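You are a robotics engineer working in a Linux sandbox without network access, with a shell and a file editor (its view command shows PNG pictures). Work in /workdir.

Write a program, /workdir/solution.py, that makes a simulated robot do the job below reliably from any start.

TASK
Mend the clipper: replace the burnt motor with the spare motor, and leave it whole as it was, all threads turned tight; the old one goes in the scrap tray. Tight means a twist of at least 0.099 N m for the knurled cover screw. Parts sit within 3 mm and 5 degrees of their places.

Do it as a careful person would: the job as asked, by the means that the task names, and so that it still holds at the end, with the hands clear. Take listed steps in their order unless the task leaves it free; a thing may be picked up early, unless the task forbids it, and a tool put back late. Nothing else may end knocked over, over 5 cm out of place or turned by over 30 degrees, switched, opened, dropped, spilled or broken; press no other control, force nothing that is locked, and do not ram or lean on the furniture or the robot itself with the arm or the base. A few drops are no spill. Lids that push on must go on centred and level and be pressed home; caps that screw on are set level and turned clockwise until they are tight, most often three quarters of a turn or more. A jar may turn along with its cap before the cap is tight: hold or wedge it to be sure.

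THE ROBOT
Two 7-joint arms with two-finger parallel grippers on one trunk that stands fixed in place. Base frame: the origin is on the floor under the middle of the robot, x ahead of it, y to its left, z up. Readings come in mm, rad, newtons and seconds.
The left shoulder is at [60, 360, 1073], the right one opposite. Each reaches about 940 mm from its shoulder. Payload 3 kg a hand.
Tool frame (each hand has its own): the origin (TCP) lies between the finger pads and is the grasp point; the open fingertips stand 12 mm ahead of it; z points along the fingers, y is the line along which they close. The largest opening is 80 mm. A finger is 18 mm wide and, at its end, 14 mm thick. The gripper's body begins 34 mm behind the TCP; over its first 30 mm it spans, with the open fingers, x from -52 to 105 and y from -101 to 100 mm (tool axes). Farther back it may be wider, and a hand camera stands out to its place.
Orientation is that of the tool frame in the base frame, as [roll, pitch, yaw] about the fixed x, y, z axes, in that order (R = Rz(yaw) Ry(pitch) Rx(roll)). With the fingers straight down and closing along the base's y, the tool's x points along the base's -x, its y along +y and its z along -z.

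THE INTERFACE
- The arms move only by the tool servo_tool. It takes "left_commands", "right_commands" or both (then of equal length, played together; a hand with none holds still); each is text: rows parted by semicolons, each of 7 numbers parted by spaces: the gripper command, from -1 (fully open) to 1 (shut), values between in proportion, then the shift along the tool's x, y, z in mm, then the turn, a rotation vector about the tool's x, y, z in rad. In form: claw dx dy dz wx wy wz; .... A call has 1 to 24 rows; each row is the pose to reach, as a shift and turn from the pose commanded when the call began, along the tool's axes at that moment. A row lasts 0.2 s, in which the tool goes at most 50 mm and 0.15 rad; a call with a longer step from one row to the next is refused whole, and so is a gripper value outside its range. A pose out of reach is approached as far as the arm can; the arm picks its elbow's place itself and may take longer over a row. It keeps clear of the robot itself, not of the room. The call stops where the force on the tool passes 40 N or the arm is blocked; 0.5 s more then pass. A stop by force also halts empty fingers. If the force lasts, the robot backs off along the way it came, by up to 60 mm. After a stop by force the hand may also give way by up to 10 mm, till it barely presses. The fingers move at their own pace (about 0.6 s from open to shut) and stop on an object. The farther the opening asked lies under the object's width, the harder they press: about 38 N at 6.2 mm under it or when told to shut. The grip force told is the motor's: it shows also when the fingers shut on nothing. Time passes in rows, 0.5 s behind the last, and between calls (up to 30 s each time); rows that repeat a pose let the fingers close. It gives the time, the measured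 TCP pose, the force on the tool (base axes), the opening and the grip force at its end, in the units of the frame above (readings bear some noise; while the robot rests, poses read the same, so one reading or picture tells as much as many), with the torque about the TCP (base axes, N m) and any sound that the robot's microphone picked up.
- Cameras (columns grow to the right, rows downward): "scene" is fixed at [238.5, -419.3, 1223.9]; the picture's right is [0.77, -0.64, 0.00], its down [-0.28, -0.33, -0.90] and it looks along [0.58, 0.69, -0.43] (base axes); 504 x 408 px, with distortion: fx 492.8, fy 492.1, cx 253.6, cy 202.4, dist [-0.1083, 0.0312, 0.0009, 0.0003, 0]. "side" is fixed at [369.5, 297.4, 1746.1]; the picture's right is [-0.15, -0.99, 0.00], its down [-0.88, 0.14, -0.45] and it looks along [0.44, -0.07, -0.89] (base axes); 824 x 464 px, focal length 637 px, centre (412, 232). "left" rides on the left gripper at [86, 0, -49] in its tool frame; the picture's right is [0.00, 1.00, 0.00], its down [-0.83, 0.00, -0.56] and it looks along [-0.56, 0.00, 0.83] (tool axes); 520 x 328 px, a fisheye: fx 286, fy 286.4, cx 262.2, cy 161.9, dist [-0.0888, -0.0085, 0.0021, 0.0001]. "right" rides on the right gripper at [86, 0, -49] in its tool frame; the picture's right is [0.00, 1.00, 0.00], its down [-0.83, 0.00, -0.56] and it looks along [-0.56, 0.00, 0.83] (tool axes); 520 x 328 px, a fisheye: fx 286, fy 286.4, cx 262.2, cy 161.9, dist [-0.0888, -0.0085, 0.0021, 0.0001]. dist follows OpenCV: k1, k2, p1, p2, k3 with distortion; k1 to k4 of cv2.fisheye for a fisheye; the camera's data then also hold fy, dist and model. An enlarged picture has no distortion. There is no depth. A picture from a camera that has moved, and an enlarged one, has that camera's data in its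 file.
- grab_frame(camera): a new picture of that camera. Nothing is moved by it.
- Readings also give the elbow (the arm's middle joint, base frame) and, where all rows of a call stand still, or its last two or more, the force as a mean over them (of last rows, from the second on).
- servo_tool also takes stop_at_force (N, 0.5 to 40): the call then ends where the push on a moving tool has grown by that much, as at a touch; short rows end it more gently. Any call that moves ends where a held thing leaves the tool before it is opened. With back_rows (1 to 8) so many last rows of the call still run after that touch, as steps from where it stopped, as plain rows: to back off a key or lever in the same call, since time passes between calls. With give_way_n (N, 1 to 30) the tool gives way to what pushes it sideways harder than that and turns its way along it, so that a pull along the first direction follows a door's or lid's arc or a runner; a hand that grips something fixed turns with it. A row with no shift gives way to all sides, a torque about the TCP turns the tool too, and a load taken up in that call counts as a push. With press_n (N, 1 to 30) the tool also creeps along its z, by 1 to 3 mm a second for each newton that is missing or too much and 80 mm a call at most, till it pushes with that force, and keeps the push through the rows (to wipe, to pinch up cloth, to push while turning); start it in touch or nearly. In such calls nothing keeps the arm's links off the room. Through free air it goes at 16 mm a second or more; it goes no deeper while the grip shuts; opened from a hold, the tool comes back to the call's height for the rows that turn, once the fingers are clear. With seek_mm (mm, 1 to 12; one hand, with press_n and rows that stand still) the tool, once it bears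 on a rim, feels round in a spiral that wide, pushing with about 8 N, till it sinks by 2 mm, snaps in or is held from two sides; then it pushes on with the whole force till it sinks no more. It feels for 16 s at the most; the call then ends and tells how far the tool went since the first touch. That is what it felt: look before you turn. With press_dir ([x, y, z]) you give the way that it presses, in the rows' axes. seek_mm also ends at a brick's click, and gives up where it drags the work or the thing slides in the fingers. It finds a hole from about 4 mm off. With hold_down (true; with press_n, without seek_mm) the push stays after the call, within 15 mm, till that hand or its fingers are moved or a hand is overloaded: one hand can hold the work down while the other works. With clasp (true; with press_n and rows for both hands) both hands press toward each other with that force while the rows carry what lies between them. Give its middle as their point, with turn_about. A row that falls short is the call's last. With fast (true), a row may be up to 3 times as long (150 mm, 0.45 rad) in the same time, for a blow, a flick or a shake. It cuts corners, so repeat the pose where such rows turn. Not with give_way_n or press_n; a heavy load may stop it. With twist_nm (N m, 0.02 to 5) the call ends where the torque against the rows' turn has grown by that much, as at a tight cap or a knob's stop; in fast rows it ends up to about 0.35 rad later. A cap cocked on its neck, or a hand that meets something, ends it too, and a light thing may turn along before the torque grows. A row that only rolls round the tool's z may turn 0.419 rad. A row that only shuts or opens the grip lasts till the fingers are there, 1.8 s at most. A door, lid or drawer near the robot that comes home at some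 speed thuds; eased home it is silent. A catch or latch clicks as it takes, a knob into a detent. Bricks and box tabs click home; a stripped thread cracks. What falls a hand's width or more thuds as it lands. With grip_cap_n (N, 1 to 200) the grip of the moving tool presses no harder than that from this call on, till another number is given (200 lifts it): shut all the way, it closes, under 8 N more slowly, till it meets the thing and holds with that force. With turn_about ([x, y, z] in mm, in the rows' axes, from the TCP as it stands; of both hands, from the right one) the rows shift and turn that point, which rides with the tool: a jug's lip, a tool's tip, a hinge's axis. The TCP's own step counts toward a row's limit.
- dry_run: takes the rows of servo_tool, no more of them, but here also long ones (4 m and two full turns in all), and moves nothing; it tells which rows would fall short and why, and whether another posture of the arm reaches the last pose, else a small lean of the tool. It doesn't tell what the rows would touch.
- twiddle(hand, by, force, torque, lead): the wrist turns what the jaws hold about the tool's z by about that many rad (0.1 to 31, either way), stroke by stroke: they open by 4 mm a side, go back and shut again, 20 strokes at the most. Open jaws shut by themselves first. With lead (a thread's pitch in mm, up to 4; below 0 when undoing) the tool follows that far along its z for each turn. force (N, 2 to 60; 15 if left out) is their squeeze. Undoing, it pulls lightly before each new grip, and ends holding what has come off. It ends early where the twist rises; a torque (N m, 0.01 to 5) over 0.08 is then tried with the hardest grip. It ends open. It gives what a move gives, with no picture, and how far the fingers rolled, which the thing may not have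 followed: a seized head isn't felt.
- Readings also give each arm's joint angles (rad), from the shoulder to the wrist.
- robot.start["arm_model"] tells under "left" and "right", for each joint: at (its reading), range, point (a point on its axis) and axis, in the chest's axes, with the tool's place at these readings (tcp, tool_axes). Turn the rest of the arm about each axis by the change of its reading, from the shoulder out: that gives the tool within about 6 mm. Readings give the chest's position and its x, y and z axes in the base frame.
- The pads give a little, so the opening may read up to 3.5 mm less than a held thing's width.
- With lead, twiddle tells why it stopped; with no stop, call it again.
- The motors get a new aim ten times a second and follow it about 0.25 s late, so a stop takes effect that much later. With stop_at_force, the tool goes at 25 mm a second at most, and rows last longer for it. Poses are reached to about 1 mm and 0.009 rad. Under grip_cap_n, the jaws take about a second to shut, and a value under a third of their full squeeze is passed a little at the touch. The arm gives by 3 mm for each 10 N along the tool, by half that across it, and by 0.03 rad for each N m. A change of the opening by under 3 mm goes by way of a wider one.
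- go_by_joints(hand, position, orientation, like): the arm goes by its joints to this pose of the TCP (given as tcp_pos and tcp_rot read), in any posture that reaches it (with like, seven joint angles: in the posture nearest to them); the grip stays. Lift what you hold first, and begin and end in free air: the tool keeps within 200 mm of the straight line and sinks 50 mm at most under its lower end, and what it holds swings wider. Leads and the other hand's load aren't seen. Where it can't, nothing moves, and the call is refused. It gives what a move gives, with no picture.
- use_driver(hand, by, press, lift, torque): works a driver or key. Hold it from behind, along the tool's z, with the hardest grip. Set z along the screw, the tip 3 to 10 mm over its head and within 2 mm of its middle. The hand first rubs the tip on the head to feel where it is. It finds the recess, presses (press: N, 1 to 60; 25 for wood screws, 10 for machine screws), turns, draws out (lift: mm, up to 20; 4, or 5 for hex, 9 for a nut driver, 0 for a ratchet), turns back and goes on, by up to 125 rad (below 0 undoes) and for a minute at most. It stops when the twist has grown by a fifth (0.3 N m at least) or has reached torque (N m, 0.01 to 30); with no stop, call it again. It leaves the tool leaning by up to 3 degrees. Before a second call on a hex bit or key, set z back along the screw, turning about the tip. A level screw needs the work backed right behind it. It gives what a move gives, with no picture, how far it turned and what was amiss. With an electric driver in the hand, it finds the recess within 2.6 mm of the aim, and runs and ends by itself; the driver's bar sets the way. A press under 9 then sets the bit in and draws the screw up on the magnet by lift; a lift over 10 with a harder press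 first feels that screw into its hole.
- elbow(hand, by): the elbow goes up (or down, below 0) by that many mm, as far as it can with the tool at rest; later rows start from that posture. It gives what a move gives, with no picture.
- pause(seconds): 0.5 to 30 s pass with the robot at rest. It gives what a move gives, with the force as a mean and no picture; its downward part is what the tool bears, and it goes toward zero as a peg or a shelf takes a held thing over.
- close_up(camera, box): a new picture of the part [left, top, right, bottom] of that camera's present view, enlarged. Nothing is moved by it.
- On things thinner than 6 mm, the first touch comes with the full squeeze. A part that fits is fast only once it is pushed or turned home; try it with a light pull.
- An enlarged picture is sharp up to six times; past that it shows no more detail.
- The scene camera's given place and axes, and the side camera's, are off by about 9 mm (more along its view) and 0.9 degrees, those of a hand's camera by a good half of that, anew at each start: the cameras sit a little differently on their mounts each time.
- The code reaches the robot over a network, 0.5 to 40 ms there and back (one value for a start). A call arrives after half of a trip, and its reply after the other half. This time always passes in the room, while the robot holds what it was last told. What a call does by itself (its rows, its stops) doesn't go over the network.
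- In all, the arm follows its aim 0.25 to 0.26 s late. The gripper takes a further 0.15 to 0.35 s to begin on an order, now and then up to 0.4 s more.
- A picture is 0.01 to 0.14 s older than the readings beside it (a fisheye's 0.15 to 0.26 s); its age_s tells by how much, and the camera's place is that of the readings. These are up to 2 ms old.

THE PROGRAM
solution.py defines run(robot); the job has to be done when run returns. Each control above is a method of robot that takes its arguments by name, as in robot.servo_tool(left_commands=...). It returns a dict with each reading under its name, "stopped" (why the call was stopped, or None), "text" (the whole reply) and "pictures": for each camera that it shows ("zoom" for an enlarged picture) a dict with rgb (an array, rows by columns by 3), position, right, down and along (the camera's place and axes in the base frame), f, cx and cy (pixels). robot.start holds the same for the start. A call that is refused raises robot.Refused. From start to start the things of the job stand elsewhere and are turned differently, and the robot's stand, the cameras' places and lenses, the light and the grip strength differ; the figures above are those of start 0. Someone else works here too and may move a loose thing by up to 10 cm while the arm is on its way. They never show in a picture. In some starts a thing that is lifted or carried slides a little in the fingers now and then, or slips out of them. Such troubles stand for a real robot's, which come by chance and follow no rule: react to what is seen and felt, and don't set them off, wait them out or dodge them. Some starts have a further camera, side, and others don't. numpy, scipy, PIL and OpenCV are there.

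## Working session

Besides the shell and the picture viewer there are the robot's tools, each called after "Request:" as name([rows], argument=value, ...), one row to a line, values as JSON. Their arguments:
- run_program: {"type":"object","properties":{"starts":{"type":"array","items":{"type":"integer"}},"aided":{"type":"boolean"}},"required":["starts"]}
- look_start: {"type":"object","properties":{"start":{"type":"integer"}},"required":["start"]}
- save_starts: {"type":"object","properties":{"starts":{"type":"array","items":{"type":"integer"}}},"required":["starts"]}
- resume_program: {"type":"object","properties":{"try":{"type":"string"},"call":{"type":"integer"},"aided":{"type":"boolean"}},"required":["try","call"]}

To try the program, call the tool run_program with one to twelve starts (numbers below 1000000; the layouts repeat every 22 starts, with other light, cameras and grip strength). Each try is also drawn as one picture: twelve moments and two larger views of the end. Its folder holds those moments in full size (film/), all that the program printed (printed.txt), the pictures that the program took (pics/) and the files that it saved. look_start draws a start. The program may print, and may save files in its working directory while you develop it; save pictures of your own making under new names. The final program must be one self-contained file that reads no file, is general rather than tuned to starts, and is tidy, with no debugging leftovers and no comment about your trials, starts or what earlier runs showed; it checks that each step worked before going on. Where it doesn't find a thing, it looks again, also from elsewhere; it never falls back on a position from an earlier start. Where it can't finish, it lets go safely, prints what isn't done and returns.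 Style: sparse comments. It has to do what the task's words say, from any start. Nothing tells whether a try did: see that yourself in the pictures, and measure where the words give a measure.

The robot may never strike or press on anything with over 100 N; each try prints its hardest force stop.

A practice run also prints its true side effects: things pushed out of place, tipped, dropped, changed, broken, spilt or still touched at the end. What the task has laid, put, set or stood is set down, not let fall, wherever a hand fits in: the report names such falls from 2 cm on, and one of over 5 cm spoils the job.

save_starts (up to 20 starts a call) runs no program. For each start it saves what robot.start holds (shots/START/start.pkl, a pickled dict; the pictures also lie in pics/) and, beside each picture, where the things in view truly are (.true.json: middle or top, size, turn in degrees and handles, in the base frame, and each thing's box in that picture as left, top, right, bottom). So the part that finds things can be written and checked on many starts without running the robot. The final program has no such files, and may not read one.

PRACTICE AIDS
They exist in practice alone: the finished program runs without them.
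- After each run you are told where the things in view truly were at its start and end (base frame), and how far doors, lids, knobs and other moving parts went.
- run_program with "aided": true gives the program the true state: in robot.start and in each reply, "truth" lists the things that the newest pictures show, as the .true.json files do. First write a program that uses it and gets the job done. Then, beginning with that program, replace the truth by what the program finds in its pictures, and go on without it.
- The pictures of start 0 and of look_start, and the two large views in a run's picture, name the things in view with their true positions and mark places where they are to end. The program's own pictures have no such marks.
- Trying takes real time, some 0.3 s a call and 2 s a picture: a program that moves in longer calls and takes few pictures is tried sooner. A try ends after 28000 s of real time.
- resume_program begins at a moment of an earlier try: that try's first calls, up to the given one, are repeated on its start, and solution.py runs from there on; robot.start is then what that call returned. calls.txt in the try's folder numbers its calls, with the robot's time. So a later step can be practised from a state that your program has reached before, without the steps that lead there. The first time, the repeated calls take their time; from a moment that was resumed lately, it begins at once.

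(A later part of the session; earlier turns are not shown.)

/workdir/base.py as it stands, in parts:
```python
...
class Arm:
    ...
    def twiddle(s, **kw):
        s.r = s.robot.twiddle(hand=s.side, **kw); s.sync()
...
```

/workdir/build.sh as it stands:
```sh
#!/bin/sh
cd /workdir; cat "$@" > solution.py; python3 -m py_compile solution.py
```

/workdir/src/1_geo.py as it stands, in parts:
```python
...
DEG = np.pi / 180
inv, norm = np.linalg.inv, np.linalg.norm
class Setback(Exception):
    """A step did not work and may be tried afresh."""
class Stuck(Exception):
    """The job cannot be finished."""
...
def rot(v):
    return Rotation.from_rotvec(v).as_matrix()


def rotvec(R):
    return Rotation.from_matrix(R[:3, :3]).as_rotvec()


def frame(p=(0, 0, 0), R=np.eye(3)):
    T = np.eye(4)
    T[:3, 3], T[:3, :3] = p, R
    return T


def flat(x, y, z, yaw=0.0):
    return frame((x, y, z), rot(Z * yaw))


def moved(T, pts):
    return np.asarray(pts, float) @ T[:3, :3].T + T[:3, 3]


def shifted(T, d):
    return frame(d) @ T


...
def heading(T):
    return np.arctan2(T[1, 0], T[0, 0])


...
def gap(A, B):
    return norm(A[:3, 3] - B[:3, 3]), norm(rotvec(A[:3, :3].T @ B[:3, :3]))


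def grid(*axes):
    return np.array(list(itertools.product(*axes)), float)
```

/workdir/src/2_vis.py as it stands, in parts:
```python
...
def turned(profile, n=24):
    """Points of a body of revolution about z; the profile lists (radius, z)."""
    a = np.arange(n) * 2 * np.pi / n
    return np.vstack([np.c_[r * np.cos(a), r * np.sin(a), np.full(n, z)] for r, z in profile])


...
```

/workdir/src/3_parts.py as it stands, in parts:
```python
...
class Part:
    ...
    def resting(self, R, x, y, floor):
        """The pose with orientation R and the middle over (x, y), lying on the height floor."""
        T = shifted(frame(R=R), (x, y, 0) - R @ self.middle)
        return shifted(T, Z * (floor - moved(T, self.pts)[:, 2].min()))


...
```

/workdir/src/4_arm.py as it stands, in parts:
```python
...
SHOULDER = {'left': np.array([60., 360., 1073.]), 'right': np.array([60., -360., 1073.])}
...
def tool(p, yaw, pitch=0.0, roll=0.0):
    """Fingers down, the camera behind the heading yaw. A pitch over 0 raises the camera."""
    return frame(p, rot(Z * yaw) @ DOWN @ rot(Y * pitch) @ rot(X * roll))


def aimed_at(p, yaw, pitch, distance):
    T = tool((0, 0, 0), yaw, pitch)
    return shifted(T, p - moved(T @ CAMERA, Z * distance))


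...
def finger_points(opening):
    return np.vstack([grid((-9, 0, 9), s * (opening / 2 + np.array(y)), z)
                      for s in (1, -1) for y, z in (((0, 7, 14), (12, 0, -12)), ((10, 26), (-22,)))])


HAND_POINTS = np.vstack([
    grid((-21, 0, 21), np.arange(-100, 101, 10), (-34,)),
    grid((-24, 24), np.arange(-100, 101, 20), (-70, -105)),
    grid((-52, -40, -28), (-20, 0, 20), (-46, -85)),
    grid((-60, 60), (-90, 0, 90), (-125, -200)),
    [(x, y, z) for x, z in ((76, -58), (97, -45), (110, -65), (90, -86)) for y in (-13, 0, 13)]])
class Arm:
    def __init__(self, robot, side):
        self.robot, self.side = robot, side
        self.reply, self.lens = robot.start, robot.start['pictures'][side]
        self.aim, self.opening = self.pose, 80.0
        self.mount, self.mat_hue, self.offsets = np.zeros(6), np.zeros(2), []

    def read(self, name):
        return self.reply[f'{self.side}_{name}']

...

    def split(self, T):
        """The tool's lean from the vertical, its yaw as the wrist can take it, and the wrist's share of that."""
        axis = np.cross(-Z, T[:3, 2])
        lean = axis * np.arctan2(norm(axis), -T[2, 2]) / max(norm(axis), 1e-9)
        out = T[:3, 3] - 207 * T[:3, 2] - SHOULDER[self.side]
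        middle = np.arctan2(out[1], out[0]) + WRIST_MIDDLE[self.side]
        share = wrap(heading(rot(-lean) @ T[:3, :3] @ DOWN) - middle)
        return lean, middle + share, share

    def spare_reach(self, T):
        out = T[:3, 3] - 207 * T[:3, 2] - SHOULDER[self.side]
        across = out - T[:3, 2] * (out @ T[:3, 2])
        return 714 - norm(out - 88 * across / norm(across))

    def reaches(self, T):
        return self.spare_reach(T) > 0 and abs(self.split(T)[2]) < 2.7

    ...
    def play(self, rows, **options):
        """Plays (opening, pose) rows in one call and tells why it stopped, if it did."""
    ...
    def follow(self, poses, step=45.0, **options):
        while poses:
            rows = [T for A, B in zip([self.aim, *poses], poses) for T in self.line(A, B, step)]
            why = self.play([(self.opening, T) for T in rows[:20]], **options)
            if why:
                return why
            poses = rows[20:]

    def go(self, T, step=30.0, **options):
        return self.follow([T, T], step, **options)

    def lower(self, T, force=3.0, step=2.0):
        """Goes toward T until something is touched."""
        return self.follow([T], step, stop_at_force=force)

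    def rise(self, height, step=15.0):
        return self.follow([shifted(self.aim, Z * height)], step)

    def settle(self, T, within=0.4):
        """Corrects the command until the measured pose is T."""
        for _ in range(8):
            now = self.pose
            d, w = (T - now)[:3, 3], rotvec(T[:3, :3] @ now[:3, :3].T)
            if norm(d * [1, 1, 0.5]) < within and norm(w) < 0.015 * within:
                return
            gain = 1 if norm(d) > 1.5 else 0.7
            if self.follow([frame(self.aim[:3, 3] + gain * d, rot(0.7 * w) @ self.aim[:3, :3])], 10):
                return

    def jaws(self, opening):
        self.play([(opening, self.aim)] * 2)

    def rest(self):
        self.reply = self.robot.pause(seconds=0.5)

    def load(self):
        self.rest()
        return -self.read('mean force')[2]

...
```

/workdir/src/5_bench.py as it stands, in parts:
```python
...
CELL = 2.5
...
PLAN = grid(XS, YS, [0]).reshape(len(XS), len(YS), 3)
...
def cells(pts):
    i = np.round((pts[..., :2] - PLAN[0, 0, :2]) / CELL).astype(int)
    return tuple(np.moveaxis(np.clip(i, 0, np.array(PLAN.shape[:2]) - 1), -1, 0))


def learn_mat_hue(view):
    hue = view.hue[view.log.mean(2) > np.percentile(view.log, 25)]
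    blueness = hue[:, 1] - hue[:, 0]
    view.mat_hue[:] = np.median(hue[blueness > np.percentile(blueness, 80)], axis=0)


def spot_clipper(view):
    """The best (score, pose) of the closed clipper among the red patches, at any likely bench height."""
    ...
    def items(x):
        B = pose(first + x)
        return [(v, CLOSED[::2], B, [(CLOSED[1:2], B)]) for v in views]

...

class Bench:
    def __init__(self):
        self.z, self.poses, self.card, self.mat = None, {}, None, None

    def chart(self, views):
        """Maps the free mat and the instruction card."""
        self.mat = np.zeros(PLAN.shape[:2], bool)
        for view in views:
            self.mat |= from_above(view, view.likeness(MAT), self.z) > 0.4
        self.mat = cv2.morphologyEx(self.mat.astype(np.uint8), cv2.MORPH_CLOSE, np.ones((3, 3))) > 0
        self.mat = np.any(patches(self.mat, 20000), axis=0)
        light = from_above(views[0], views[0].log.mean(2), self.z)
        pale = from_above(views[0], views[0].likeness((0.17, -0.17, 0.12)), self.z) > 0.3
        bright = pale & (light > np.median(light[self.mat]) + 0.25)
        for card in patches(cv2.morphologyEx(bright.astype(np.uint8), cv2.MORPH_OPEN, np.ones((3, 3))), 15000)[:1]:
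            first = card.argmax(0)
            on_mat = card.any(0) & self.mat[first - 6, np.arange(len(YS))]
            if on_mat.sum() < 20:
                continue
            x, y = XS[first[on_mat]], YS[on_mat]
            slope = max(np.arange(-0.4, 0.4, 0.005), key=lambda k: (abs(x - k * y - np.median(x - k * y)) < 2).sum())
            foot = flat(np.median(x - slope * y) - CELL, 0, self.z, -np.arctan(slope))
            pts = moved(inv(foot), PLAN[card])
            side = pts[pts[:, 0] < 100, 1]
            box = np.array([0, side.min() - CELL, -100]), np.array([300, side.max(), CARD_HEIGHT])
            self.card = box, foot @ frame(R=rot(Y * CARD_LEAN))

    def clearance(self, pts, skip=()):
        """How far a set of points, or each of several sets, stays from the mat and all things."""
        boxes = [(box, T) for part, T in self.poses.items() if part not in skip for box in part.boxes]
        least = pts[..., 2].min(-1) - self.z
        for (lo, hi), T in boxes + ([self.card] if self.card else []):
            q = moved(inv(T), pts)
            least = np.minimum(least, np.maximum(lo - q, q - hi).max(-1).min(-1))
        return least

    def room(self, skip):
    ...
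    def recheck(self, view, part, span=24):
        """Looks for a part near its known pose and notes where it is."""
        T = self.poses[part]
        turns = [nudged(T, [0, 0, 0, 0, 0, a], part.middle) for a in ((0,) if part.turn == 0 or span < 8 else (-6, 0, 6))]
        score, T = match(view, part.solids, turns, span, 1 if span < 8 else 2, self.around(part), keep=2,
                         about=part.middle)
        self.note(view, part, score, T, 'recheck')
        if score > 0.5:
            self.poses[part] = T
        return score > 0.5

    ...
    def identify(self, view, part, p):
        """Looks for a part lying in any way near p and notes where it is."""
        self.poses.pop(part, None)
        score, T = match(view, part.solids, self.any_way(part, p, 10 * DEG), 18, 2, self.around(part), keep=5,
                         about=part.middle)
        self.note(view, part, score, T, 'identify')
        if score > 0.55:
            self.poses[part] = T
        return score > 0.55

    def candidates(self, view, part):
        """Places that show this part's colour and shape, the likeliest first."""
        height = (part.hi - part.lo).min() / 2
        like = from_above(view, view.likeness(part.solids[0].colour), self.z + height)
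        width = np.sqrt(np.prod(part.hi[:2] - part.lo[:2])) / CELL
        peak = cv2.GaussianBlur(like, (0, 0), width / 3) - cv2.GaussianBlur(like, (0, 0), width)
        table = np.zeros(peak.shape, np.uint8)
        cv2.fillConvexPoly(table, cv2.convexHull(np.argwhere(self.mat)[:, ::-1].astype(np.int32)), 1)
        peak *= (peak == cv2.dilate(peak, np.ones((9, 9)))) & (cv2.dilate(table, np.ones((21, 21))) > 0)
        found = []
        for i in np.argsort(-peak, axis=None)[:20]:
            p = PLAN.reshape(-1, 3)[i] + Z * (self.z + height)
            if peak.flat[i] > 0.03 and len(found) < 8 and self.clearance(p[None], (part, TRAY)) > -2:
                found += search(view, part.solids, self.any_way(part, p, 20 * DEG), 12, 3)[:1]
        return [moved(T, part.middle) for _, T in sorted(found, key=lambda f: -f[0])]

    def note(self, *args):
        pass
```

```bash
cd /workdir; python3 - <<'E'
import re
s=open('src/5_bench.py').read()
s=s.replace('''        width = np.sqrt(np.prod(part.hi[:2] - part.lo[:2])) / CELL
        peak = cv2.GaussianBlur(like, (0, 0), width / 3) - cv2.GaussianBlur(like, (0, 0), width)
''','''        blur = 0.4 * np.sqrt(np.prod(part.hi[:2] - part.lo[:2])) / CELL
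        (xx, xy), (_, yy) = map(np.gradient, np.gradient(cv2.GaussianBlur(like, (0, 0), blur)))
        peak = -((xx + yy) / 2 + np.hypot((xx - yy) / 2, xy)) * blur ** 2
''')
s=s.replace("peak.flat[i] > 0.03 and len(found) < 8 and self.clearance(p[None], (part, TRAY)) > -2","peak.flat[i] > 0.01 and len(found) < 6 and self.clearance(p[None], (part, TRAY)) > 0")
s=s.replace('''        self.note(view, part, score, T, 'recheck')
''','').replace('''        self.note(view, part, score, T, 'identify')
''','').replace('''
    def note(self, *args):
        pass
''','')
s=s.replace('''class Bench:''','''def distance(pts, boxes):
    return np.min([np.maximum(lo - pts, pts - hi).max(-1).min(-1) for lo, hi in boxes], axis=0)


class Bench:''')
s=s.replace('''        boxes = [(box, T) for part, T in self.poses.items() if part not in skip for box in part.boxes]
        least = pts[..., 2].min(-1) - self.z
        for (lo, hi), T in boxes + ([self.card] if self.card else []):
            q = moved(inv(T), pts)
            least = np.minimum(least, np.maximum(lo - q, q - hi).max(-1).min(-1))
        return least
''','''        things = [(part.boxes, T) for part, T in self.poses.items() if part not in skip] + self.card
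        return np.min([pts[..., 2].min(-1) - self.z] + [distance(moved(inv(T), pts), boxes) for boxes, T in things], axis=0)
''')
s=s.replace("self.card = box, foot @ frame(R=rot(Y * CARD_LEAN))","self.card = [([box], foot @ frame(R=rot(Y * CARD_LEAN)))]").replace("None, {}, None, None","None, {}, [], None")
open('src/5_bench.py','w').write(s)

s=open('src/4_arm.py').read()
s=s.replace('''        self.aim, self.opening = self.pose, 80.0
''','''        self.aim, self.opening = self.pose, 80.0
        self.part = self.grasp = self.held_width = None
''')
s=s.replace('''    def split(self, T):''','''    def points(self):
        """The hand and what it holds, in the tool's frame."""
        held = [moved(inv(self.grasp), self.part.skin)] if self.part else []
        return np.vstack([HAND_POINTS, finger_points(self.width), *held])

    def split(self, T):''')
s=s.replace('''        for _ in range(8):
            now = self.pose
            d, w = (T - now)[:3, 3], rotvec(T[:3, :3] @ now[:3, :3].T)
            if norm(d * [1, 1, 0.5]) < within and norm(w) < 0.015 * within:
                return
            gain = 1 if norm(d) > 1.5 else 0.7
            if self.follow([frame(self.aim[:3, 3] + gain * d, rot(0.7 * w) @ self.aim[:3, :3])], 10):
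                return
''','''        for _ in range(8):
            now = self.pose
            d, w = (T - now)[:3, 3], rotvec(T[:3, :3] @ now[:3, :3].T)
            if norm(d * [1, 1, 0.5]) < within and norm(w) < 0.018 * within:
                break
            gain = 1 if norm(d) > 1.5 else 0.7
            if self.follow([frame(self.aim[:3, 3] + gain * d, rot(gain * w) @ self.aim[:3, :3])], 10):
                break
        self.aim = self.pose
''')
s=s.replace('''    def rest(self):
        self.reply = self.robot.pause(seconds=0.5)

    def load(self):
        self.rest()
''','''    def rest(self, seconds=0.5):
        self.reply = self.robot.pause(seconds=seconds)

    def load(self):
        self.rest(1.0)
''')
open('src/4_arm.py','w').write(s)
E
cat > src/6_job.py <<'E'
# The job

PARKED = {'left': tool((450, 420, 1060), 0), 'right': tool((450, -420, 1060), 0)}
OVERVIEWS = [tool((x, y, 1080), yaw * DEG) for x, y, yaw in ((520, 250, 0), (520, -80, 0), (480, 80, 35), (480, 80, -35))]
HOVER, LIFTED_CLIPPER, TIGHT = 55, 1.2, 0.14
TRIALS = [(0, 0), (1.2, 0), (-1.2, 0), (0, 1.2), (0, -1.2), (2.4, 0), (-2.4, 0),
          (1.4, 1.6), (-1.4, 1.6), (-1.4, -1.6), (1.4, -1.6), (3.6, 0), (-3.6, 0)]


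def grasps(part):
    """(cost, the tool's pose in the part's frame, width), the plainest first."""
    found = []
    for rank, (axis, point, width, most) in enumerate(part.grips):
        yaws = np.arange(0, 360, 180 if part.turn else 30) + 90 * axis[0]
        for yaw, pitch, up in grid(yaws, range(-40, 60, 10), np.unique([0, most / 2, most])):
            grasp = tool(point + Z * up, yaw * DEG, pitch * DEG)
            if distance(moved(grasp, HAND_POINTS), part.boxes) > 5:
                found.append((abs(pitch) / 2 + 2 * up + 4 * rank ** 2, grasp, width))
    return sorted(found, key=lambda f: f[0])


class Job:
    def __init__(self, robot):
        self.robot, self.bench = robot, Bench()
        self.left, self.right = self.arms = Arm(robot, 'left'), Arm(robot, 'right')

    # Getting about

    def margin(self, arm, poses):
        if self.bench.z is None:
            return np.inf
        pts = arm.points()
        return self.bench.clearance(np.array([moved(T, pts) for T in poses])).min()

    def park(self, arm):
        if gap(arm.pose, PARKED[arm.side])[0] > 20:
            self.cross(arm, PARKED[arm.side])

    def travel(self, arm, goal):
        self.park(self.right if arm is self.left else self.left)
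        self.cross(arm, goal)

    def cross(self, arm, goal):
        """Goes up, over and down, as low as keeps the hand and its load clear of everything."""
        start = arm.aim = arm.pose
        for height in np.arange(min(start[2, 3], goal[2, 3]), 1150, 10):
            A, B = (shifted(T, Z * max(height - T[2, 3], 0)) for T in (start, goal))
            if self.margin(arm, [A, *arm.line(A, B, 12)]) > 14:
                break
        way = [A, A] * (gap(start, A)[0] > 1) + [B, B] + [goal] * (gap(B, goal)[0] > 1)
        why = arm.follow(way, 30 if arm.part else 45)
        self.check_hold(arm)
        if why:
            raise Setback(f'the {arm.side} arm was stopped on its way: {why}')

    def look(self, arm, p, half, distance, yaw=0, pitch=0):
        """A picture of p from about the given side, leaning as much as reach demands."""
        axis = np.cross(p - SHOULDER[arm.side], Z)
        for lean, more in grid(range(0, 56, 7), (0, 40, 80)):
            T = frame(p, rot(axis / norm(axis) * lean * DEG)) @ aimed_at(0 * Z, yaw * DEG, pitch * DEG, distance + more)
            if arm.reaches(T) and arm.spare_reach(T) > 10 and self.margin(arm, [T]) > 18:
                self.travel(arm, T)
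                return arm.photo(p, half) if half else arm.photo()

    # Finding things

    def overview(self, T):
        self.travel(self.left, T)
        return self.left.photo()

    def survey(self):
        bench, views, best = self.bench, [], (0.0, None)
        for T in OVERVIEWS:
            views.append(self.overview(T))
            if len(views) == 1:
                learn_mat_hue(views[0])
            best = max(best, spot_clipper(views[-1]), key=lambda f: f[0])
            if len(views) > 1 and best[0] > 0.45:
                break
        if best[0] < 0.3:
            raise Stuck('the clipper was not found')
        self.place_clipper(best[1], views)
        self.learn_camera(self.left, [(250, 0, 0), (140, 60, 0), (170, 0, -20), (140, -90, 22), (210, -90, -10),
                                      (160, -160, 0)], views)
        for part in (STAND, SPARE, TRAY):
            self.hunt(part, views)
        self.learn_camera(self.right, [(300, 60, -12), (260, 0, -12), (280, 110, -5), (170, 50, 0)])

    def place_clipper(self, T, views):
        self.bench.z = T[2, 3]
        self.bench.poses.update({BODY: T, **{part: T @ frame(SEATS[part]) for part in (COVER, SCREW)}})
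        self.bench.chart(views)

    def learn_camera(self, arm, sides, overviews=None):
        """Calibrates a hand's camera on the closed clipper. With overviews, it also refines the clipper's pose."""
        views, score = [], 0.0
        for side in sides:
            body = self.bench.poses[BODY]
            view = self.look(arm, moved(body, (-2, 0, 52)), 55, *side)
            if view:
                if not arm.mat_hue.any():
                    learn_mat_hue(arm.photo())
                views.append(view)
                score, body = calibrate(views, body, loose=bool(overviews))
                if overviews:
                    self.place_clipper(body, overviews)
        if score < 0.4:
            raise Stuck(f'the {arm.side} camera does not show the clipper well enough')

    def hunt(self, part, views=()):
        """Finds a part whose place is not known."""
        bench, arm, tried = self.bench, self.left, []
        last = bench.poses.pop(part, None)

        def wide_views():
            yield from views
            if last is not None:
                yield self.look(arm, np.r_[last[:2, 3], bench.z], None, 260)
            for T in OVERVIEWS:
                yield self.overview(T)

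        for view in filter(None, wide_views()):
            for p in bench.candidates(view, part)[:2]:
                if sum(norm(p - q) < 20 for q in tried) < 2:
                    tried.append(p)
                    close = self.look(arm, p, part.size / 2 + 25, 130 + part.size)
                    if close and bench.identify(close, part, p):
                        return
        raise Stuck(f'the {part.name} was not found')

    def inspect(self, part=None):
        """Notes how the open clipper lies in its jig, and tells whether the part sits in its place."""
        bench, arm = self.bench, self.left
        for yaw in (0, 45, -45):
            body = bench.poses[BODY]
            view = self.look(arm, moved(body, (-10, 0, 25)), 85, 170, yaw, 10)
            if view and bench.recheck(view, BODY, 5):
                for other in SEATS:
                    if other in bench.poses and gap(bench.poses[other], body @ frame(SEATS[other]))[0] < 3:
                        bench.poses[other] = bench.poses[BODY] @ inv(body) @ bench.poses[other]
                return
        raise Setback('the open clipper is not seen where it was')

    # Places: lists of (cost, pose), the best first

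    def seat(self, part):
        T = self.bench.poses[BODY] @ frame(SEATS[part])
        return self.alike(part, shifted(T, Z * THREAD * (part is SCREW)))

    def stand(self, part):
        return self.alike(part, shifted(self.bench.poses[STAND], Z * 6))

    @staticmethod
    def alike(part, T):
        return [(0, T @ frame(R=rot(Z * yaw * DEG))) for yaw in range(0, 360, 360 if part.turn else 15)]

    def tray(self, part):
        found = []
        for x, y, yaw in grid((-14, 0, 14), (-10, 0, 10), range(0, 360, 15)):
            T = part.resting(rot(Z * yaw * DEG), x, y, 4)
            if (abs(moved(T, part.pts)[:, :2]) < (44, 34)).all():
                found.append((np.hypot(x, y) / 2, self.bench.poses[TRAY] @ T))
        return sorted(found, key=lambda f: f[0])

    def mat(self, part, near=None):
        bench, found = self.bench, []
        room, body = bench.room(part), bench.poses[BODY]
        near = body[:3, 3] if near is None else near
        spots = PLAN[::6, ::6][room[::6, ::6] > 35]
        for turn in (0, 30, -30, 60, -60, 90, -90, 180):
            T = part.resting(rot(Z * (heading(body) + turn * DEG)), 0, 0, bench.z)
            free = room[cells(spots[:, None] + moved(T, part.skin))].min(1)
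            cost = norm((spots - near)[:, :2], axis=1) / 15 + abs(turn) / 5 + np.maximum(45 - free, 0) / 2
            found += [(c, shifted(T, p)) for c, p in zip(cost[free > 24], spots[free > 24])]
        return sorted(found, key=lambda f: f[0])[:150]

    def between(self, part):
        """Places on the mat that both hands reach."""
        return self.mat(part, np.array([PLAN[self.bench.mat][:, 0].min() + 70, 0, 0]))

    # Planning

    def effort(self, arm, part, T, width):
        """How awkward the tool pose T is for taking or leaving the part."""
        if not (arm.reaches(T) and arm.reaches(shifted(T, Z * 40))):
            return np.inf
        fingers = self.bench.clearance(moved(T, finger_points(width + 12)), [part])
        hand = self.bench.clearance(moved(T, HAND_POINTS), [part])
        if fingers < 0 or hand < -4:
            return np.inf
        return 2 * max(12 - hand, 0) + max(20 - arm.spare_reach(T), 0) / 2 + 2 * abs(arm.split(T)[2])

    def plan(self, part, goals, arms):
        """The cheapest (arm, grasp, width, goal) that takes the part to one of the goals."""
        best, least = None, np.inf
        holder = next((arm for arm in self.arms if arm.part), None)
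        for arm in arms:
            if holder:
                options = [(0, arm.grasp, arm.held_width)] * (arm is holder)
            else:
                options = grasps(part)
            for cost, grasp, width in options:
                cost += 10 * (arm is self.right)
                if cost < least and not holder:
                    cost += self.effort(arm, part, self.bench.poses[part] @ grasp, width)
                for extra, goal in goals:
                    if cost + extra >= least:
                        break
                    total = cost + extra + self.effort(arm, part, goal @ grasp, width)
                    if total < least:
                        best, least = (arm, grasp, width, goal), total
        return best

    def bring(self, part, place):
        """Takes a part to a place, by way of the mat if one grasp will not do, and tries afresh after setbacks."""
        bench = self.bench
        for _ in range(10):
            try:
                if part not in bench.poses and not any(arm.part for arm in self.arms):
                    self.hunt(part)
                fitted = self.fitted(part)
                arms = [self.left] if fitted or place != self.tray else self.arms
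                way, plan = place, self.plan(part, place(part), arms)
                if not plan:
                    way, plan = self.between, self.plan(part, self.between(part), [self.left] if fitted else self.arms)
                if not plan:
                    raise Stuck(f'no way to carry the {part.name} was found')
                arm, grasp, width, goal = plan
                if not arm.part:
                    self.pick(arm, part, grasp, width)
                self.put(arm, goal, way)
                if way == place:
                    return
            except Setback as setback:
                print(f'{part.name}: {setback}')
        raise Stuck(f'the {part.name} could not be put in its place')

    def fitted(self, part):
        poses = self.bench.poses
        return part in poses and gap(poses[part], poses[BODY] @ frame(SEATS[part]))[0] < 8

    # Taking and leaving

    def check_hold(self, arm):
        if arm.part and arm.width < 0.5 * arm.held_width:
            part, arm.part = arm.part, None
            self.bench.poses[part] = arm.pose @ inv(arm.grasp)
            arm.jaws(60)
            self.hunt(part)
            raise Setback('it slipped from the fingers')

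    def take_hold(self, arm, part, width):
        """Shuts the fingers on the part; its pose in the hand follows from the readings."""
        arm.jaws(0)
        if not width - 4.5 < arm.width < width + 2:
            arm.jaws(min(width + 16, 80))
            arm.go(arm.aim @ frame(-Z * HOVER))
            raise Setback('the fingers did not close on it as they should')
        arm.part, arm.grasp, arm.held_width = part, inv(self.bench.poses.pop(part)) @ arm.pose, arm.width

    def pick(self, arm, part, grasp, width):
        bench, fitted = self.bench, self.fitted(part)
        was = bench.poses[part]
        arm.opening = min(width + 16, 80)
        self.travel(arm, was @ grasp @ frame(-Z * HOVER))
        if not bench.recheck(arm.photo(moved(was, part.middle), part.size / 2 + 25), part, 5 if fitted else 24):
            self.hunt(part)
            raise Setback('it was not where it had been')
        if gap(was, bench.poses[part])[0] > 8 or (part.turn and gap(was, bench.poses[part])[1] > 0.15):
            raise Setback('it has moved')
        T = bench.poses[part] @ grasp if part.turn else shifted(was @ grasp, (bench.poses[part] - was)[:3, 3])
        arm.go(T @ frame(-Z * 28))
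        arm.settle(T @ frame(-Z * 28), 0.8)
        if not arm.lower(T, 4, 4):
            arm.settle(T)
        elif gap(arm.pose, T)[0] > 3:
            arm.go(T @ frame(-Z * HOVER))
            raise Setback('the fingers met something on their way down')
        self.take_hold(arm, part, width)
        centred = (inv(grasp) @ arm.grasp)[:3, 3] * (1, 0, 1) if part.turn else (inv(T) @ arm.pose)[2, 3] * Z
        arm.grasp = grasp @ frame(centred)
        if fitted:
            self.draw_out(arm)
        arm.rise(20, 7)
        self.check_hold(arm)

    def draw_out(self, arm):
        """Lifts a part off its seat. If it snaps in, a slight twist braces the clipper in its jig."""
        start = arm.aim
        for way in (0, 1, -1, 1, -1)[arm.part is CLAMP:]:
            for _ in range(6 * abs(way)):
                arm.go(arm.aim @ frame(R=rot(-Z * way * 0.015)))
                if abs(arm.read('moment')[2]) > 0.6:
                    break
            arm.rise(7, 0.7 if way else 2)
            arm.go(shifted(start, Z * 7))
            if arm.load() < LIFTED_CLIPPER:
                return
            arm.go(start, 2)
        self.let_go(arm)
        raise Setback('it does not come off the clipper')

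    def let_go(self, arm):
        part, T = arm.part, arm.pose @ inv(arm.grasp)
        arm.part, self.bench.poses[part] = None, T
        arm.jaws(min(arm.held_width + 14, 80))
        arm.go(arm.aim @ frame(-Z * HOVER), 15)

    def check_grasp(self, arm):
        """Sees whether the part still lies in the fingers as it was taken."""
        part = arm.part
        view = arm.photo(moved(arm.pose @ inv(arm.grasp), part.middle), part.size / 2 + 15)
        self.check_hold(arm)
        pose = arm.pose
        T, axes = pose @ inv(arm.grasp), pose[:3, :3].T[[0, 2, 1]]
        score, seen = match(view, part.solids, [T], 8, 1, axes=axes, about=arm.grasp[:3, 3])

    def put(self, arm, goal, place):
        bench, part, snug = self.bench, arm.part, place in (self.seat, self.stand)
        self.travel(arm, shifted(goal, Z * 30) @ arm.grasp)
        self.check_grasp(arm)
        if place == self.tray:
            was = bench.poses[TRAY]
            if not bench.recheck(arm.photo(was[:3, 3], 85), TRAY):
                self.hunt(TRAY)
                raise Setback('the tray was not where it had been')
            if gap(was, bench.poses[TRAY])[0] > 4 or gap(was, bench.poses[TRAY])[1] > 0.1:
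                raise Setback('the tray has moved')
        for offset in TRIALS if snug else TRIALS[:1]:
            T = goal @ frame((*offset, 0)) @ arm.grasp
            above = shifted(T, Z * (14 if part is COVER else 10))
            arm.lower(above, 4, 4) if offset == (0, 0) else arm.go(above, 5)
            if snug:
                arm.settle(above, 0.35)
            arm.lower(shifted(T, -Z * 5))
            if snug and part is not SCREW and arm.pose[2, 3] - T[2, 3] < 3:
                arm.lower(shifted(arm.aim, -Z * 5), 6, 1)
            self.check_hold(arm)
            if arm.pose[2, 3] - T[2, 3] < (2.4 if snug else 4):
                break
            arm.rise(above[2, 3] - arm.aim[2, 3], 4)
        else:
            arm.rise(20)
            raise Setback('it does not go down into its place')
        self.let_go(arm)
        bench.poses[part] = goal
        if not bench.recheck(arm.photo(moved(goal, part.middle), part.size / 2 + 25), part, 6 if snug else 16):
            self.hunt(part)
            raise Setback('it is not seen where it was put')
        off, turn = gap(goal, bench.poses[part])
        if place == self.seat and (off > 2.8 or part.turn and turn > 4 * DEG):
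            raise Setback('it does not sit in its place')

    # The screw

    def over_screw(self):
        """Sets the open fingers round the screw's head. Returns the grip point and the free range of yaw."""
        bench, arm = self.bench, self.left
        p = moved(bench.poses[SCREW], SCREW.grips[0][1])
        yaws = np.arange(-150, 111, 5) * DEG
        room = np.array([bench.clearance(moved(tool(p, yaw), HAND_POINTS), [SCREW]) if arm.reaches(tool(p, yaw)) else -99
                         for yaw in yaws])
        _, i, n = max((min(room[i:i + n + 1].min(), 15) + n / 2 - abs(yaws[i + n // 2]), i, n)
                      for n in range(12, 29, 2) for i in range(len(yaws) - n))
        if room[i:i + n + 1].min() < 0:
            raise Stuck('the hand has no room to turn the screw')
        arm.opening = 32
        self.travel(arm, tool(p + Z * HOVER, yaws[i + n // 2]))
        if not bench.recheck(arm.photo(p - Z * 10, 30), SCREW, 6):
            raise Setback('the screw is not seen in the cover')
        p = moved(bench.poses[SCREW], SCREW.grips[0][1])
        T = tool(p, yaws[i + n // 2])
        arm.go(shifted(T, Z * 15))
        arm.settle(shifted(T, Z * 15), 0.8)
        if arm.lower(T, 4, 4) and gap(arm.pose, T)[0] > 3:
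            arm.rise(HOVER)
            raise Setback('the fingers met something on their way down to the screw')
        return p, yaws[i], yaws[i + n]

    def stroke(self, p, start, end, opening, **options):
        """Rolls the open hand to start, grips and turns toward end along the thread. Returns the angle turned."""
        arm = self.left

        def roll(opening, a, b, rise, **options):
            first, n = arm.aim, int(abs(b - a) / 0.38) + 1
            rows = [shifted(first, Z * rise * k / n) @ frame(R=rot(-Z * (b - a) * k / n)) for k in range(n + 1)]
            return arm.play([(opening, T) for T in rows], **options)

        roll(26, arm.split(arm.aim)[1], start, 0)
        if gap(arm.pose, tool(p, start))[0] > 0.9:
            arm.settle(tool(p, start), 0.7)
        why = roll(opening, start, end, (end - start) / (2 * np.pi) * PITCH, **options)
        if not 11 < arm.width < 18:
            arm.jaws(32)
            arm.rise(HOVER)
            raise Setback("the screw's head is not between the fingers")
        return arm.split(arm.pose)[1] - start, why

    def unscrew(self):
        arm = self.left
        p, low, high = self.over_screw()
        turns, enough = 0.0, THREAD / PITCH + 0.4
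        while turns < 12:
            angle, _ = self.stroke(p + Z * min(turns * PITCH, THREAD), low, high, 0)
            turns += max(angle, 0.3) / (2 * np.pi)
            if turns > enough:
                start = arm.aim
                arm.rise(4, 2)
                if arm.load() < LIFTED_CLIPPER:
                    self.bench.poses[SCREW] = frame(arm.pose[:3, 3] - SCREW.grips[0][1])
                    self.take_hold(arm, SCREW, 16)
                    arm.rise(20, 7)
                    return
                arm.go(start, 2)
                enough = turns + 0.7
        arm.jaws(32)
        arm.rise(HOVER)
        raise Stuck('the screw does not come out')

    def tighten(self):
        arm = self.left
        p, low, high = self.over_screw()
        turns = 0.0
        while turns < 10:
            here = p - Z * min(turns * PITCH, THREAD)
            angle, why = self.stroke(here, high, low, 11, twist_nm=0.06)
            turns += max(-angle, 0.3) / (2 * np.pi)
            if why and turns > 4:
                arm.jaws(26)
                arm.go(tool(here, high))
                arm.settle(tool(here, high), 0.6)
                arm.reply = self.robot.twiddle(hand=arm.side, by=1.0, force=30, torque=TIGHT, lead=PITCH)
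                arm.aim, arm.opening = arm.pose, 26
                if 'torque' in (arm.reply['stopped'] or ''):
                    arm.jaws(32)
                    arm.rise(HOVER)
                    return
        arm.jaws(32)
        arm.rise(HOVER)
        raise Stuck('the screw does not come tight')

    # The steps

    def uncover(self):
        self.bring(COVER, self.mat)
        for part in (BURNT, YOKE, CLAMP):
            self.bench.poses[part] = self.bench.poses[BODY] @ frame(SEATS[part])
        self.inspect()

    def take_out(self, part, place):
        self.bring(part, place)

    def fit(self, part):
        if part is not SCREW:
            self.inspect()
        self.bring(part, self.seat)

    def steps(self):
        return [('find the parts', self.survey),
                ('undo the screw', self.unscrew),
                ('put the screw in its stand', lambda: self.bring(SCREW, self.stand)),
                ('take off the cover', self.uncover),
                ('take out the clamp', lambda: self.bring(CLAMP, self.mat)),
                ('take out the yoke', lambda: self.bring(YOKE, self.mat)),
                ('put the burnt motor in the scrap tray', lambda: self.bring(BURNT, self.tray)),
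                *[(f'fit the {part.name}', lambda part=part: self.fit(part)) for part in (SPARE, YOKE, CLAMP, COVER, SCREW)],
                ('tighten the screw', self.tighten)]


def run(robot):
    job = Job(robot)
    steps = job.steps()
    try:
        while steps:
            steps[0][1]()
            steps.pop(0)
        print('The clipper is mended.')
    except (Stuck, Setback, robot.Refused) as trouble:
        print(f'Stopped: {trouble}. Not done: ' + '; '.join(name for name, _ in steps))
    for arm in job.arms:
        job.park(arm)
E
cat > src/x_log.py <<'E'


# ---- development logging ----
import pickle, time, sys, os, traceback
np.set_printoptions(precision=2, suppress=True, linewidth=170)
LOG = dict(call=0, t=0.0, truth={}, n=0, job=None)
PARTS = (SCREW, COVER, CLAMP, YOKE, BURNT, SPARE, STAND, TRAY, BODY)
TRUE_NAME = {SCREW: 'knurled cover screw', COVER: 'clipper cover', CLAMP: 'motor clamp', YOKE: 'drive yoke', BURNT: 'burnt motor', SPARE: 'spare motor', STAND: 'screw stand', TRAY: 'scrap tray', BODY: 'hair clipper body'}
def say(*a): print(f"[{LOG['call']:4d} {LOG['t']:6.1f}]", *a, flush=True)
class Proxy:
    def __init__(s, robot):
        s._r, s.start, s.Refused = robot, robot.start, robot.Refused
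    def __getattr__(s, name):
        def call(**kw):
            r = getattr(s._r, name)(**kw)
            LOG['call'] += 1; LOG['t'] = r.get('time_s', LOG['t'])
            if r.get('pictures'): LOG['truth'] = {t['name']: t for t in r.get('truth', [])}
            side = 'right' if 'right_commands' in kw or kw.get('hand') == 'right' else 'left'
            if r.get('stopped') or r.get('heard'):
                say('   !', side, np.array(r[side + '_tcp_pos']), 'w', r[side + '_gripper_width'], (r.get('stopped') or '')[:110], '| heard ' + str(r['heard']) if r.get('heard') else '', r.get('fingers rolled', ''))
            for line in r.get('text', '').split('\n'):
                if 'short' in line or 'out of reach' in line: say('   ?', line[:200])
            return r
        return call
def true_text(part):
    t = LOG['truth'].get(TRUE_NAME[part])
    return f"true {t.get('centre', t.get('top'))} {t.get('yaw')} tilt {t.get('tilt')}" if t else ''
_match, _calibrate, _photo, _load = match, calibrate, Arm.photo, Arm.load
def match(view, solids, poses, span, step, others=(), **kw):
    t0 = time.process_time()
    score, T = _match(view, solids, poses, span, step, others, **kw)
    part = next((p for p in PARTS if p.solids is solids), None)
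    if part:
        d = (moved(T, part.middle) - moved(poses[0], part.middle))
        say(f"   see {sys._getframe(1).f_code.co_name} {part.name} {score:.2f} at {moved(T, part.middle + X * (0.6 if part is BODY else 0))} yaw {heading(T) / DEG:.1f} tilt {np.arccos(min(T[2, 2], 1)) / DEG:.1f} d {d} {true_text(part)} ({time.process_time() - t0:.1f}s) pic {view.call}")
        name = lambda s: next((p.name for p in PARTS if p.solids is s), None)
        with open('matches.pkl', 'ab') as f:
            pickle.dump(dict(call=view.call, part=part.name, poses=poses, span=span, step=step, others=[(name(s), P) for s, P in others], kw=kw, score=score, T=T, who=sys._getframe(1).f_code.co_name, truth=LOG['truth'].get(TRUE_NAME[part])), f)
    return score, T
def calibrate(views, T, loose):
    score, T = _calibrate(views, T, loose)
    say(f'   cal {len(views)} {score:.2f} {T[:3, 3]} {heading(T) / DEG:.1f} mount {views[0].mount} {true_text(BODY)}')
    return score, T
def photo(self, p=None, half=None):
    v = _photo(self, p, half); v.call = LOG['call']
    with open('views.pkl', 'ab') as f:
        pickle.dump(dict(call=v.call, side=self.side, pic={k: x for k, x in v.pic.items() if k != 'rgb'}, mount=self.mount.copy(), hue=self.mat_hue.copy(), width=self.width, pose=self.pose, truth=LOG['truth'], held=(self.part.name, self.grasp) if self.part else None), f)
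    return v
def load(self):
    w = _load(self); say(f'   load {w:.2f}'); return w
Arm.photo, Arm.load = photo, load
def traced(name, text):
    inner = getattr(Job, name)
    def outer(self, *a, **k):
        LOG['job'] = self
        if text: say(name, text(self, *a, **k))
        t0 = time.process_time()
        r = inner(self, *a, **k)
        if name == 'plan':
            if r:
                T = r[3] @ r[1]; lean, yaw, _ = r[0].split(T)
                say(f'plan {a[0].name}: {r[0].side} grasp {r[1][:3, 3]} lean {norm(lean) / DEG:.0f} yaw {yaw / DEG:.0f} goal {r[3][:3, 3]} {heading(r[3]) / DEG:.0f} spare {r[0].spare_reach(T):.0f} hand {self.bench.clearance(moved(T, HAND_POINTS), [a[0]]):.0f} ({time.process_time() - t0:.1f}s)')
            else: say('plan', a[0].name, 'none', f'({time.process_time() - t0:.1f}s)')
        if name == 'over_screw': say('   arc', r[0], round(r[1] / DEG), round(r[2] / DEG))
        if name == 'take_hold': say('   holds w', a[0].width, 'grip', a[0].read('gripper_force'), 'at', a[0].pose[:3, 3])
        if name == 'survey':
            for (box,), C in self.bench.card: say('   card', moved(C, [0, box[0][1], 0]), moved(C, [0, box[1][1], 0]))
            pickle.dump((self.bench.z, {p.name: T for p, T in self.bench.poses.items()}, self.bench.card, self.bench.mat), open('bench.pkl', 'wb'))
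        return r
    setattr(Job, name, outer)
for n in ('plan', 'over_screw', 'take_hold', 'survey'): traced(n, None)
traced('hunt', lambda s, p, *a, **k: p.name); traced('pick', lambda s, a, p, *r: f'{a.side} {p.name}'); traced('put', lambda s, a, g, pl: f'{a.part.name} {pl.__name__} tcp {(g @ a.grasp)[:3, 3]}')
traced('unscrew', lambda s: ''); traced('tighten', lambda s: '')
_run = run
def run(robot):
    try: _run(Proxy(robot))
    except Exception: traceback.print_exc(file=sys.stdout)
    say('end')
E
./build.sh src/[0-9]_*.py src/x_log.py && echo ok
```

```text
ok
```

Request:
run_program(starts=[0,8,14,17], aided=true)

```text
start 0: the program ran to its end; ended at 0 s after 0 calls; force stops 0; side effects: none; picture: runs/025_start0/film.png
truly, at the start (base frame, mm): spare motor middle [762.0, -89.0, 752.0], turned 55.0 degrees; clipper cover middle [790.0, 220.0, 778.0], turned -90.0 degrees; knurled cover screw middle [790.0, 234.0, 790.0], turned -90.0 degrees; scrap tray top [876.0, 8.0, 746.0], turned 37.0 degrees; hair clipper body middle [790.0, 205.0, 768.0], turned -90.0 degrees
truly, at the end (base frame, mm): spare motor middle [762.0, -89.0, 752.0], turned 55.0 degrees; clipper cover middle [790.0, 220.0, 778.0], turned -90.0 degrees; knurled cover screw middle [790.0, 234.0, 790.0], turned -90.0 degrees; scrap tray top [876.0, 8.0, 746.0], turned 37.0 degrees; hair clipper body middle [790.0, 205.0, 768.0], turned -90.0 degrees
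Traceback (most recent call last):
  File "solution.py", line 1279, in run
    try: _run(Proxy(robot))
         ~~~~^^^^^^^^^^^^^^
  File "solution.py", line 1197, in run
    steps[0][1]()
    ~~~~~~~~~~~^^
  File "solution.py", line 1261, in outer
    r = inner(self, *a, **k)
  File "solution.py", line 796, in survey
    views.append(self.overview(T))
                 ~~~~~~~~~~~~~^^^
  File "solution.py", line 790, in overview
    self.travel(self.left, T)
    ~~~~~~~~~~~^^^^^^^^^^^^^^
  File "solution.py", line 762, in travel
    self.park(self.right if arm is self.left else self.left)
    ~~~~~~~~~^^^^^^^^^^^^^^^^^^^^^^^^^^^^^^^^^^^^^^^^^^^^^^^
  File "solution.py", line 759, in park
    self.cross(arm, PARKED[arm.side])
    ~~~~~~~~~~^^^^^^^^^^^^^^^^^^^^^^^
  File "solution.py", line 772, in cross
    way = [A, A] * (gap(start, A)[0] > 1) + [B, B] + [goal] * (gap(B, goal)[0] > 1)
          ~~~~~~~^~~~~~~~~~~~~~~~~~~~~~~~
TypeError: can't multiply sequence by non-int of type 'numpy.bool'
[   0    0.0] end

start 8: the program ran to its end; ended at 0 s after 0 calls; force stops 0; side effects: none; picture: runs/025_start8/film.png
truly, at the start (base frame, mm): spare motor middle [847.0, -69.0, 752.0], turned -131.0 degrees; clipper cover middle [790.0, 120.0, 778.0], turned -90.0 degrees; knurled cover screw middle [790.0, 134.0, 790.0], turned -90.0 degrees; scrap tray top [707.0, -67.0, 746.0], turned -85.0 degrees; scrap tray middle [707.0, -67.0, 753.0], turned -85.0 degrees; hair clipper body middle [790.0, 105.0, 768.0], turned -90.0 degrees
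truly, at the end (base frame, mm): spare motor middle [847.0, -69.0, 752.0], turned -131.0 degrees; clipper cover middle [790.0, 120.0, 778.0], turned -90.0 degrees; knurled cover screw middle [790.0, 134.0, 790.0], turned -90.0 degrees; scrap tray top [707.0, -67.0, 746.0], turned -85.0 degrees; scrap tray middle [707.0, -67.0, 753.0], turned -85.0 degrees; hair clipper body middle [790.0, 105.0, 768.0], turned -90.0 degrees
Traceback (most recent call last):
  File "solution.py", line 1279, in run
    try: _run(Proxy(robot))
         ~~~~^^^^^^^^^^^^^^
  File "solution.py", line 1197, in run
    steps[0][1]()
    ~~~~~~~~~~~^^
  File "solution.py", line 1261, in outer
    r = inner(self, *a, **k)
  File "solution.py", line 796, in survey
    views.append(self.overview(T))
                 ~~~~~~~~~~~~~^^^
  File "solution.py", line 790, in overview
    self.travel(self.left, T)
    ~~~~~~~~~~~^^^^^^^^^^^^^^
  File "solution.py", line 762, in travel
    self.park(self.right if arm is self.left else self.left)
    ~~~~~~~~~^^^^^^^^^^^^^^^^^^^^^^^^^^^^^^^^^^^^^^^^^^^^^^^
  File "solution.py", line 759, in park
    self.cross(arm, PARKED[arm.side])
    ~~~~~~~~~~^^^^^^^^^^^^^^^^^^^^^^^
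  File "solution.py", line 772, in cross
    way = [A, A] * (gap(start, A)[0] > 1) + [B, B] + [goal] * (gap(B, goal)[0] > 1)
          ~~~~~~~^~~~~~~~~~~~~~~~~~~~~~~~
TypeError: can't multiply sequence by non-int of type 'numpy.bool'
[   0    0.0] end

start 14: the program ran to its end; ended at 0 s after 0 calls; force stops 0; side effects: none; picture: runs/025_start14/film.png
truly, at the start (base frame, mm): spare motor middle [790.0, -56.0, 752.0], turned -118.0 degrees; clipper cover middle [690.0, 120.0, 778.0], turned -90.0 degrees; knurled cover screw middle [690.0, 134.0, 790.0], turned -90.0 degrees; scrap tray top [650.0, -225.0, 746.0], turned -90.0 degrees; scrap tray middle [650.0, -225.0, 753.0], turned -90.0 degrees; hair clipper body middle [690.0, 105.0, 768.0], turned -90.0 degrees; leaflet middle [811.0, 446.0, 875.0], turned -89.0 degrees; insulating tape middle [870.0, -420.0, 749.0], turned -90.0 degrees
truly, at the end (base frame, mm): spare motor middle [790.0, -56.0, 752.0], turned -118.0 degrees; clipper cover middle [690.0, 120.0, 778.0], turned -90.0 degrees; knurled cover screw middle [690.0, 134.0, 790.0], turned -90.0 degrees; scrap tray top [650.0, -225.0, 746.0], turned -90.0 degrees; scrap tray middle [650.0, -225.0, 753.0], turned -90.0 degrees; hair clipper body middle [690.0, 105.0, 768.0], turned -90.0 degrees; leaflet middle [811.0, 446.0, 875.0], turned -89.0 degrees; insulating tape middle [870.0, -420.0, 749.0], turned -90.0 degrees
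Traceback (most recent call last):
  File "solution.py", line 1279, in run
    try: _run(Proxy(robot))
         ~~~~^^^^^^^^^^^^^^
  File "solution.py", line 1197, in run
    steps[0][1]()
    ~~~~~~~~~~~^^
  File "solution.py", line 1261, in outer
    r = inner(self, *a, **k)
  File "solution.py", line 796, in survey
    views.append(self.overview(T))
                 ~~~~~~~~~~~~~^^^
  File "solution.py", line 790, in overview
    self.travel(self.left, T)
    ~~~~~~~~~~~^^^^^^^^^^^^^^
  File "solution.py", line 762, in travel
    self.park(self.right if arm is self.left else self.left)
    ~~~~~~~~~^^^^^^^^^^^^^^^^^^^^^^^^^^^^^^^^^^^^^^^^^^^^^^^
  File "solution.py", line 759, in park
    self.cross(arm, PARKED[arm.side])
    ~~~~~~~~~~^^^^^^^^^^^^^^^^^^^^^^^
  File "solution.py", line 772, in cross
    way = [A, A] * (gap(start, A)[0] > 1) + [B, B] + [goal] * (gap(B, goal)[0] > 1)
          ~~~~~~~^~~~~~~~~~~~~~~~~~~~~~~~
TypeError: can't multiply sequence by non-int of type 'numpy.bool'
[   0    0.0] end

start 17: the program ran to its end; ended at 0 s after 0 calls; force stops 0; side effects: none; picture: runs/025_start17/film.png
truly, at the start (base frame, mm): spare motor middle [730.0, 33.0, 752.0], turned 174.0 degrees; clipper cover middle [840.0, 220.0, 778.0], turned -90.0 degrees; knurled cover screw middle [840.0, 234.0, 790.0], turned -90.0 degrees; scrap tray top [854.0, -3.0, 746.0], turned -162.0 degrees; hair clipper body middle [840.0, 205.0, 768.0], turned -90.0 degrees; scrap tray middle [854.0, -3.0, 753.0], turned -162.0 degrees
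truly, at the end (base frame, mm): spare motor middle [730.0, 33.0, 752.0], turned 174.0 degrees; clipper cover middle [840.0, 220.0, 778.0], turned -90.0 degrees; knurled cover screw middle [840.0, 234.0, 790.0], turned -90.0 degrees; scrap tray top [854.0, -3.0, 746.0], turned -162.0 degrees; hair clipper body middle [840.0, 205.0, 768.0], turned -90.0 degrees; scrap tray middle [854.0, -3.0, 753.0], turned -162.0 degrees
Traceback (most recent call last):
  File "solution.py", line 1279, in run
    try: _run(Proxy(robot))
         ~~~~^^^^^^^^^^^^^^
  File "solution.py", line 1197, in run
    steps[0][1]()
    ~~~~~~~~~~~^^
  File "solution.py", line 1261, in outer
    r = inner(self, *a, **k)
  File "solution.py", line 796, in survey
    views.append(self.overview(T))
                 ~~~~~~~~~~~~~^^^
  File "solution.py", line 790, in overview
    self.travel(self.left, T)
    ~~~~~~~~~~~^^^^^^^^^^^^^^
  File "solution.py", line 762, in travel
    self.park(self.right if arm is self.left else self.left)
    ~~~~~~~~~^^^^^^^^^^^^^^^^^^^^^^^^^^^^^^^^^^^^^^^^^^^^^^^
  File "solution.py", line 759, in park
    self.cross(arm, PARKED[arm.side])
    ~~~~~~~~~~^^^^^^^^^^^^^^^^^^^^^^^
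  File "solution.py", line 772, in cross
    way = [A, A] * (gap(start, A)[0] > 1) + [B, B] + [goal] * (gap(B, goal)[0] > 1)
          ~~~~~~~^~~~~~~~~~~~~~~~~~~~~~~~
TypeError: can't multiply sequence by non-int of type 'numpy.bool'
[   0    0.0] end
```

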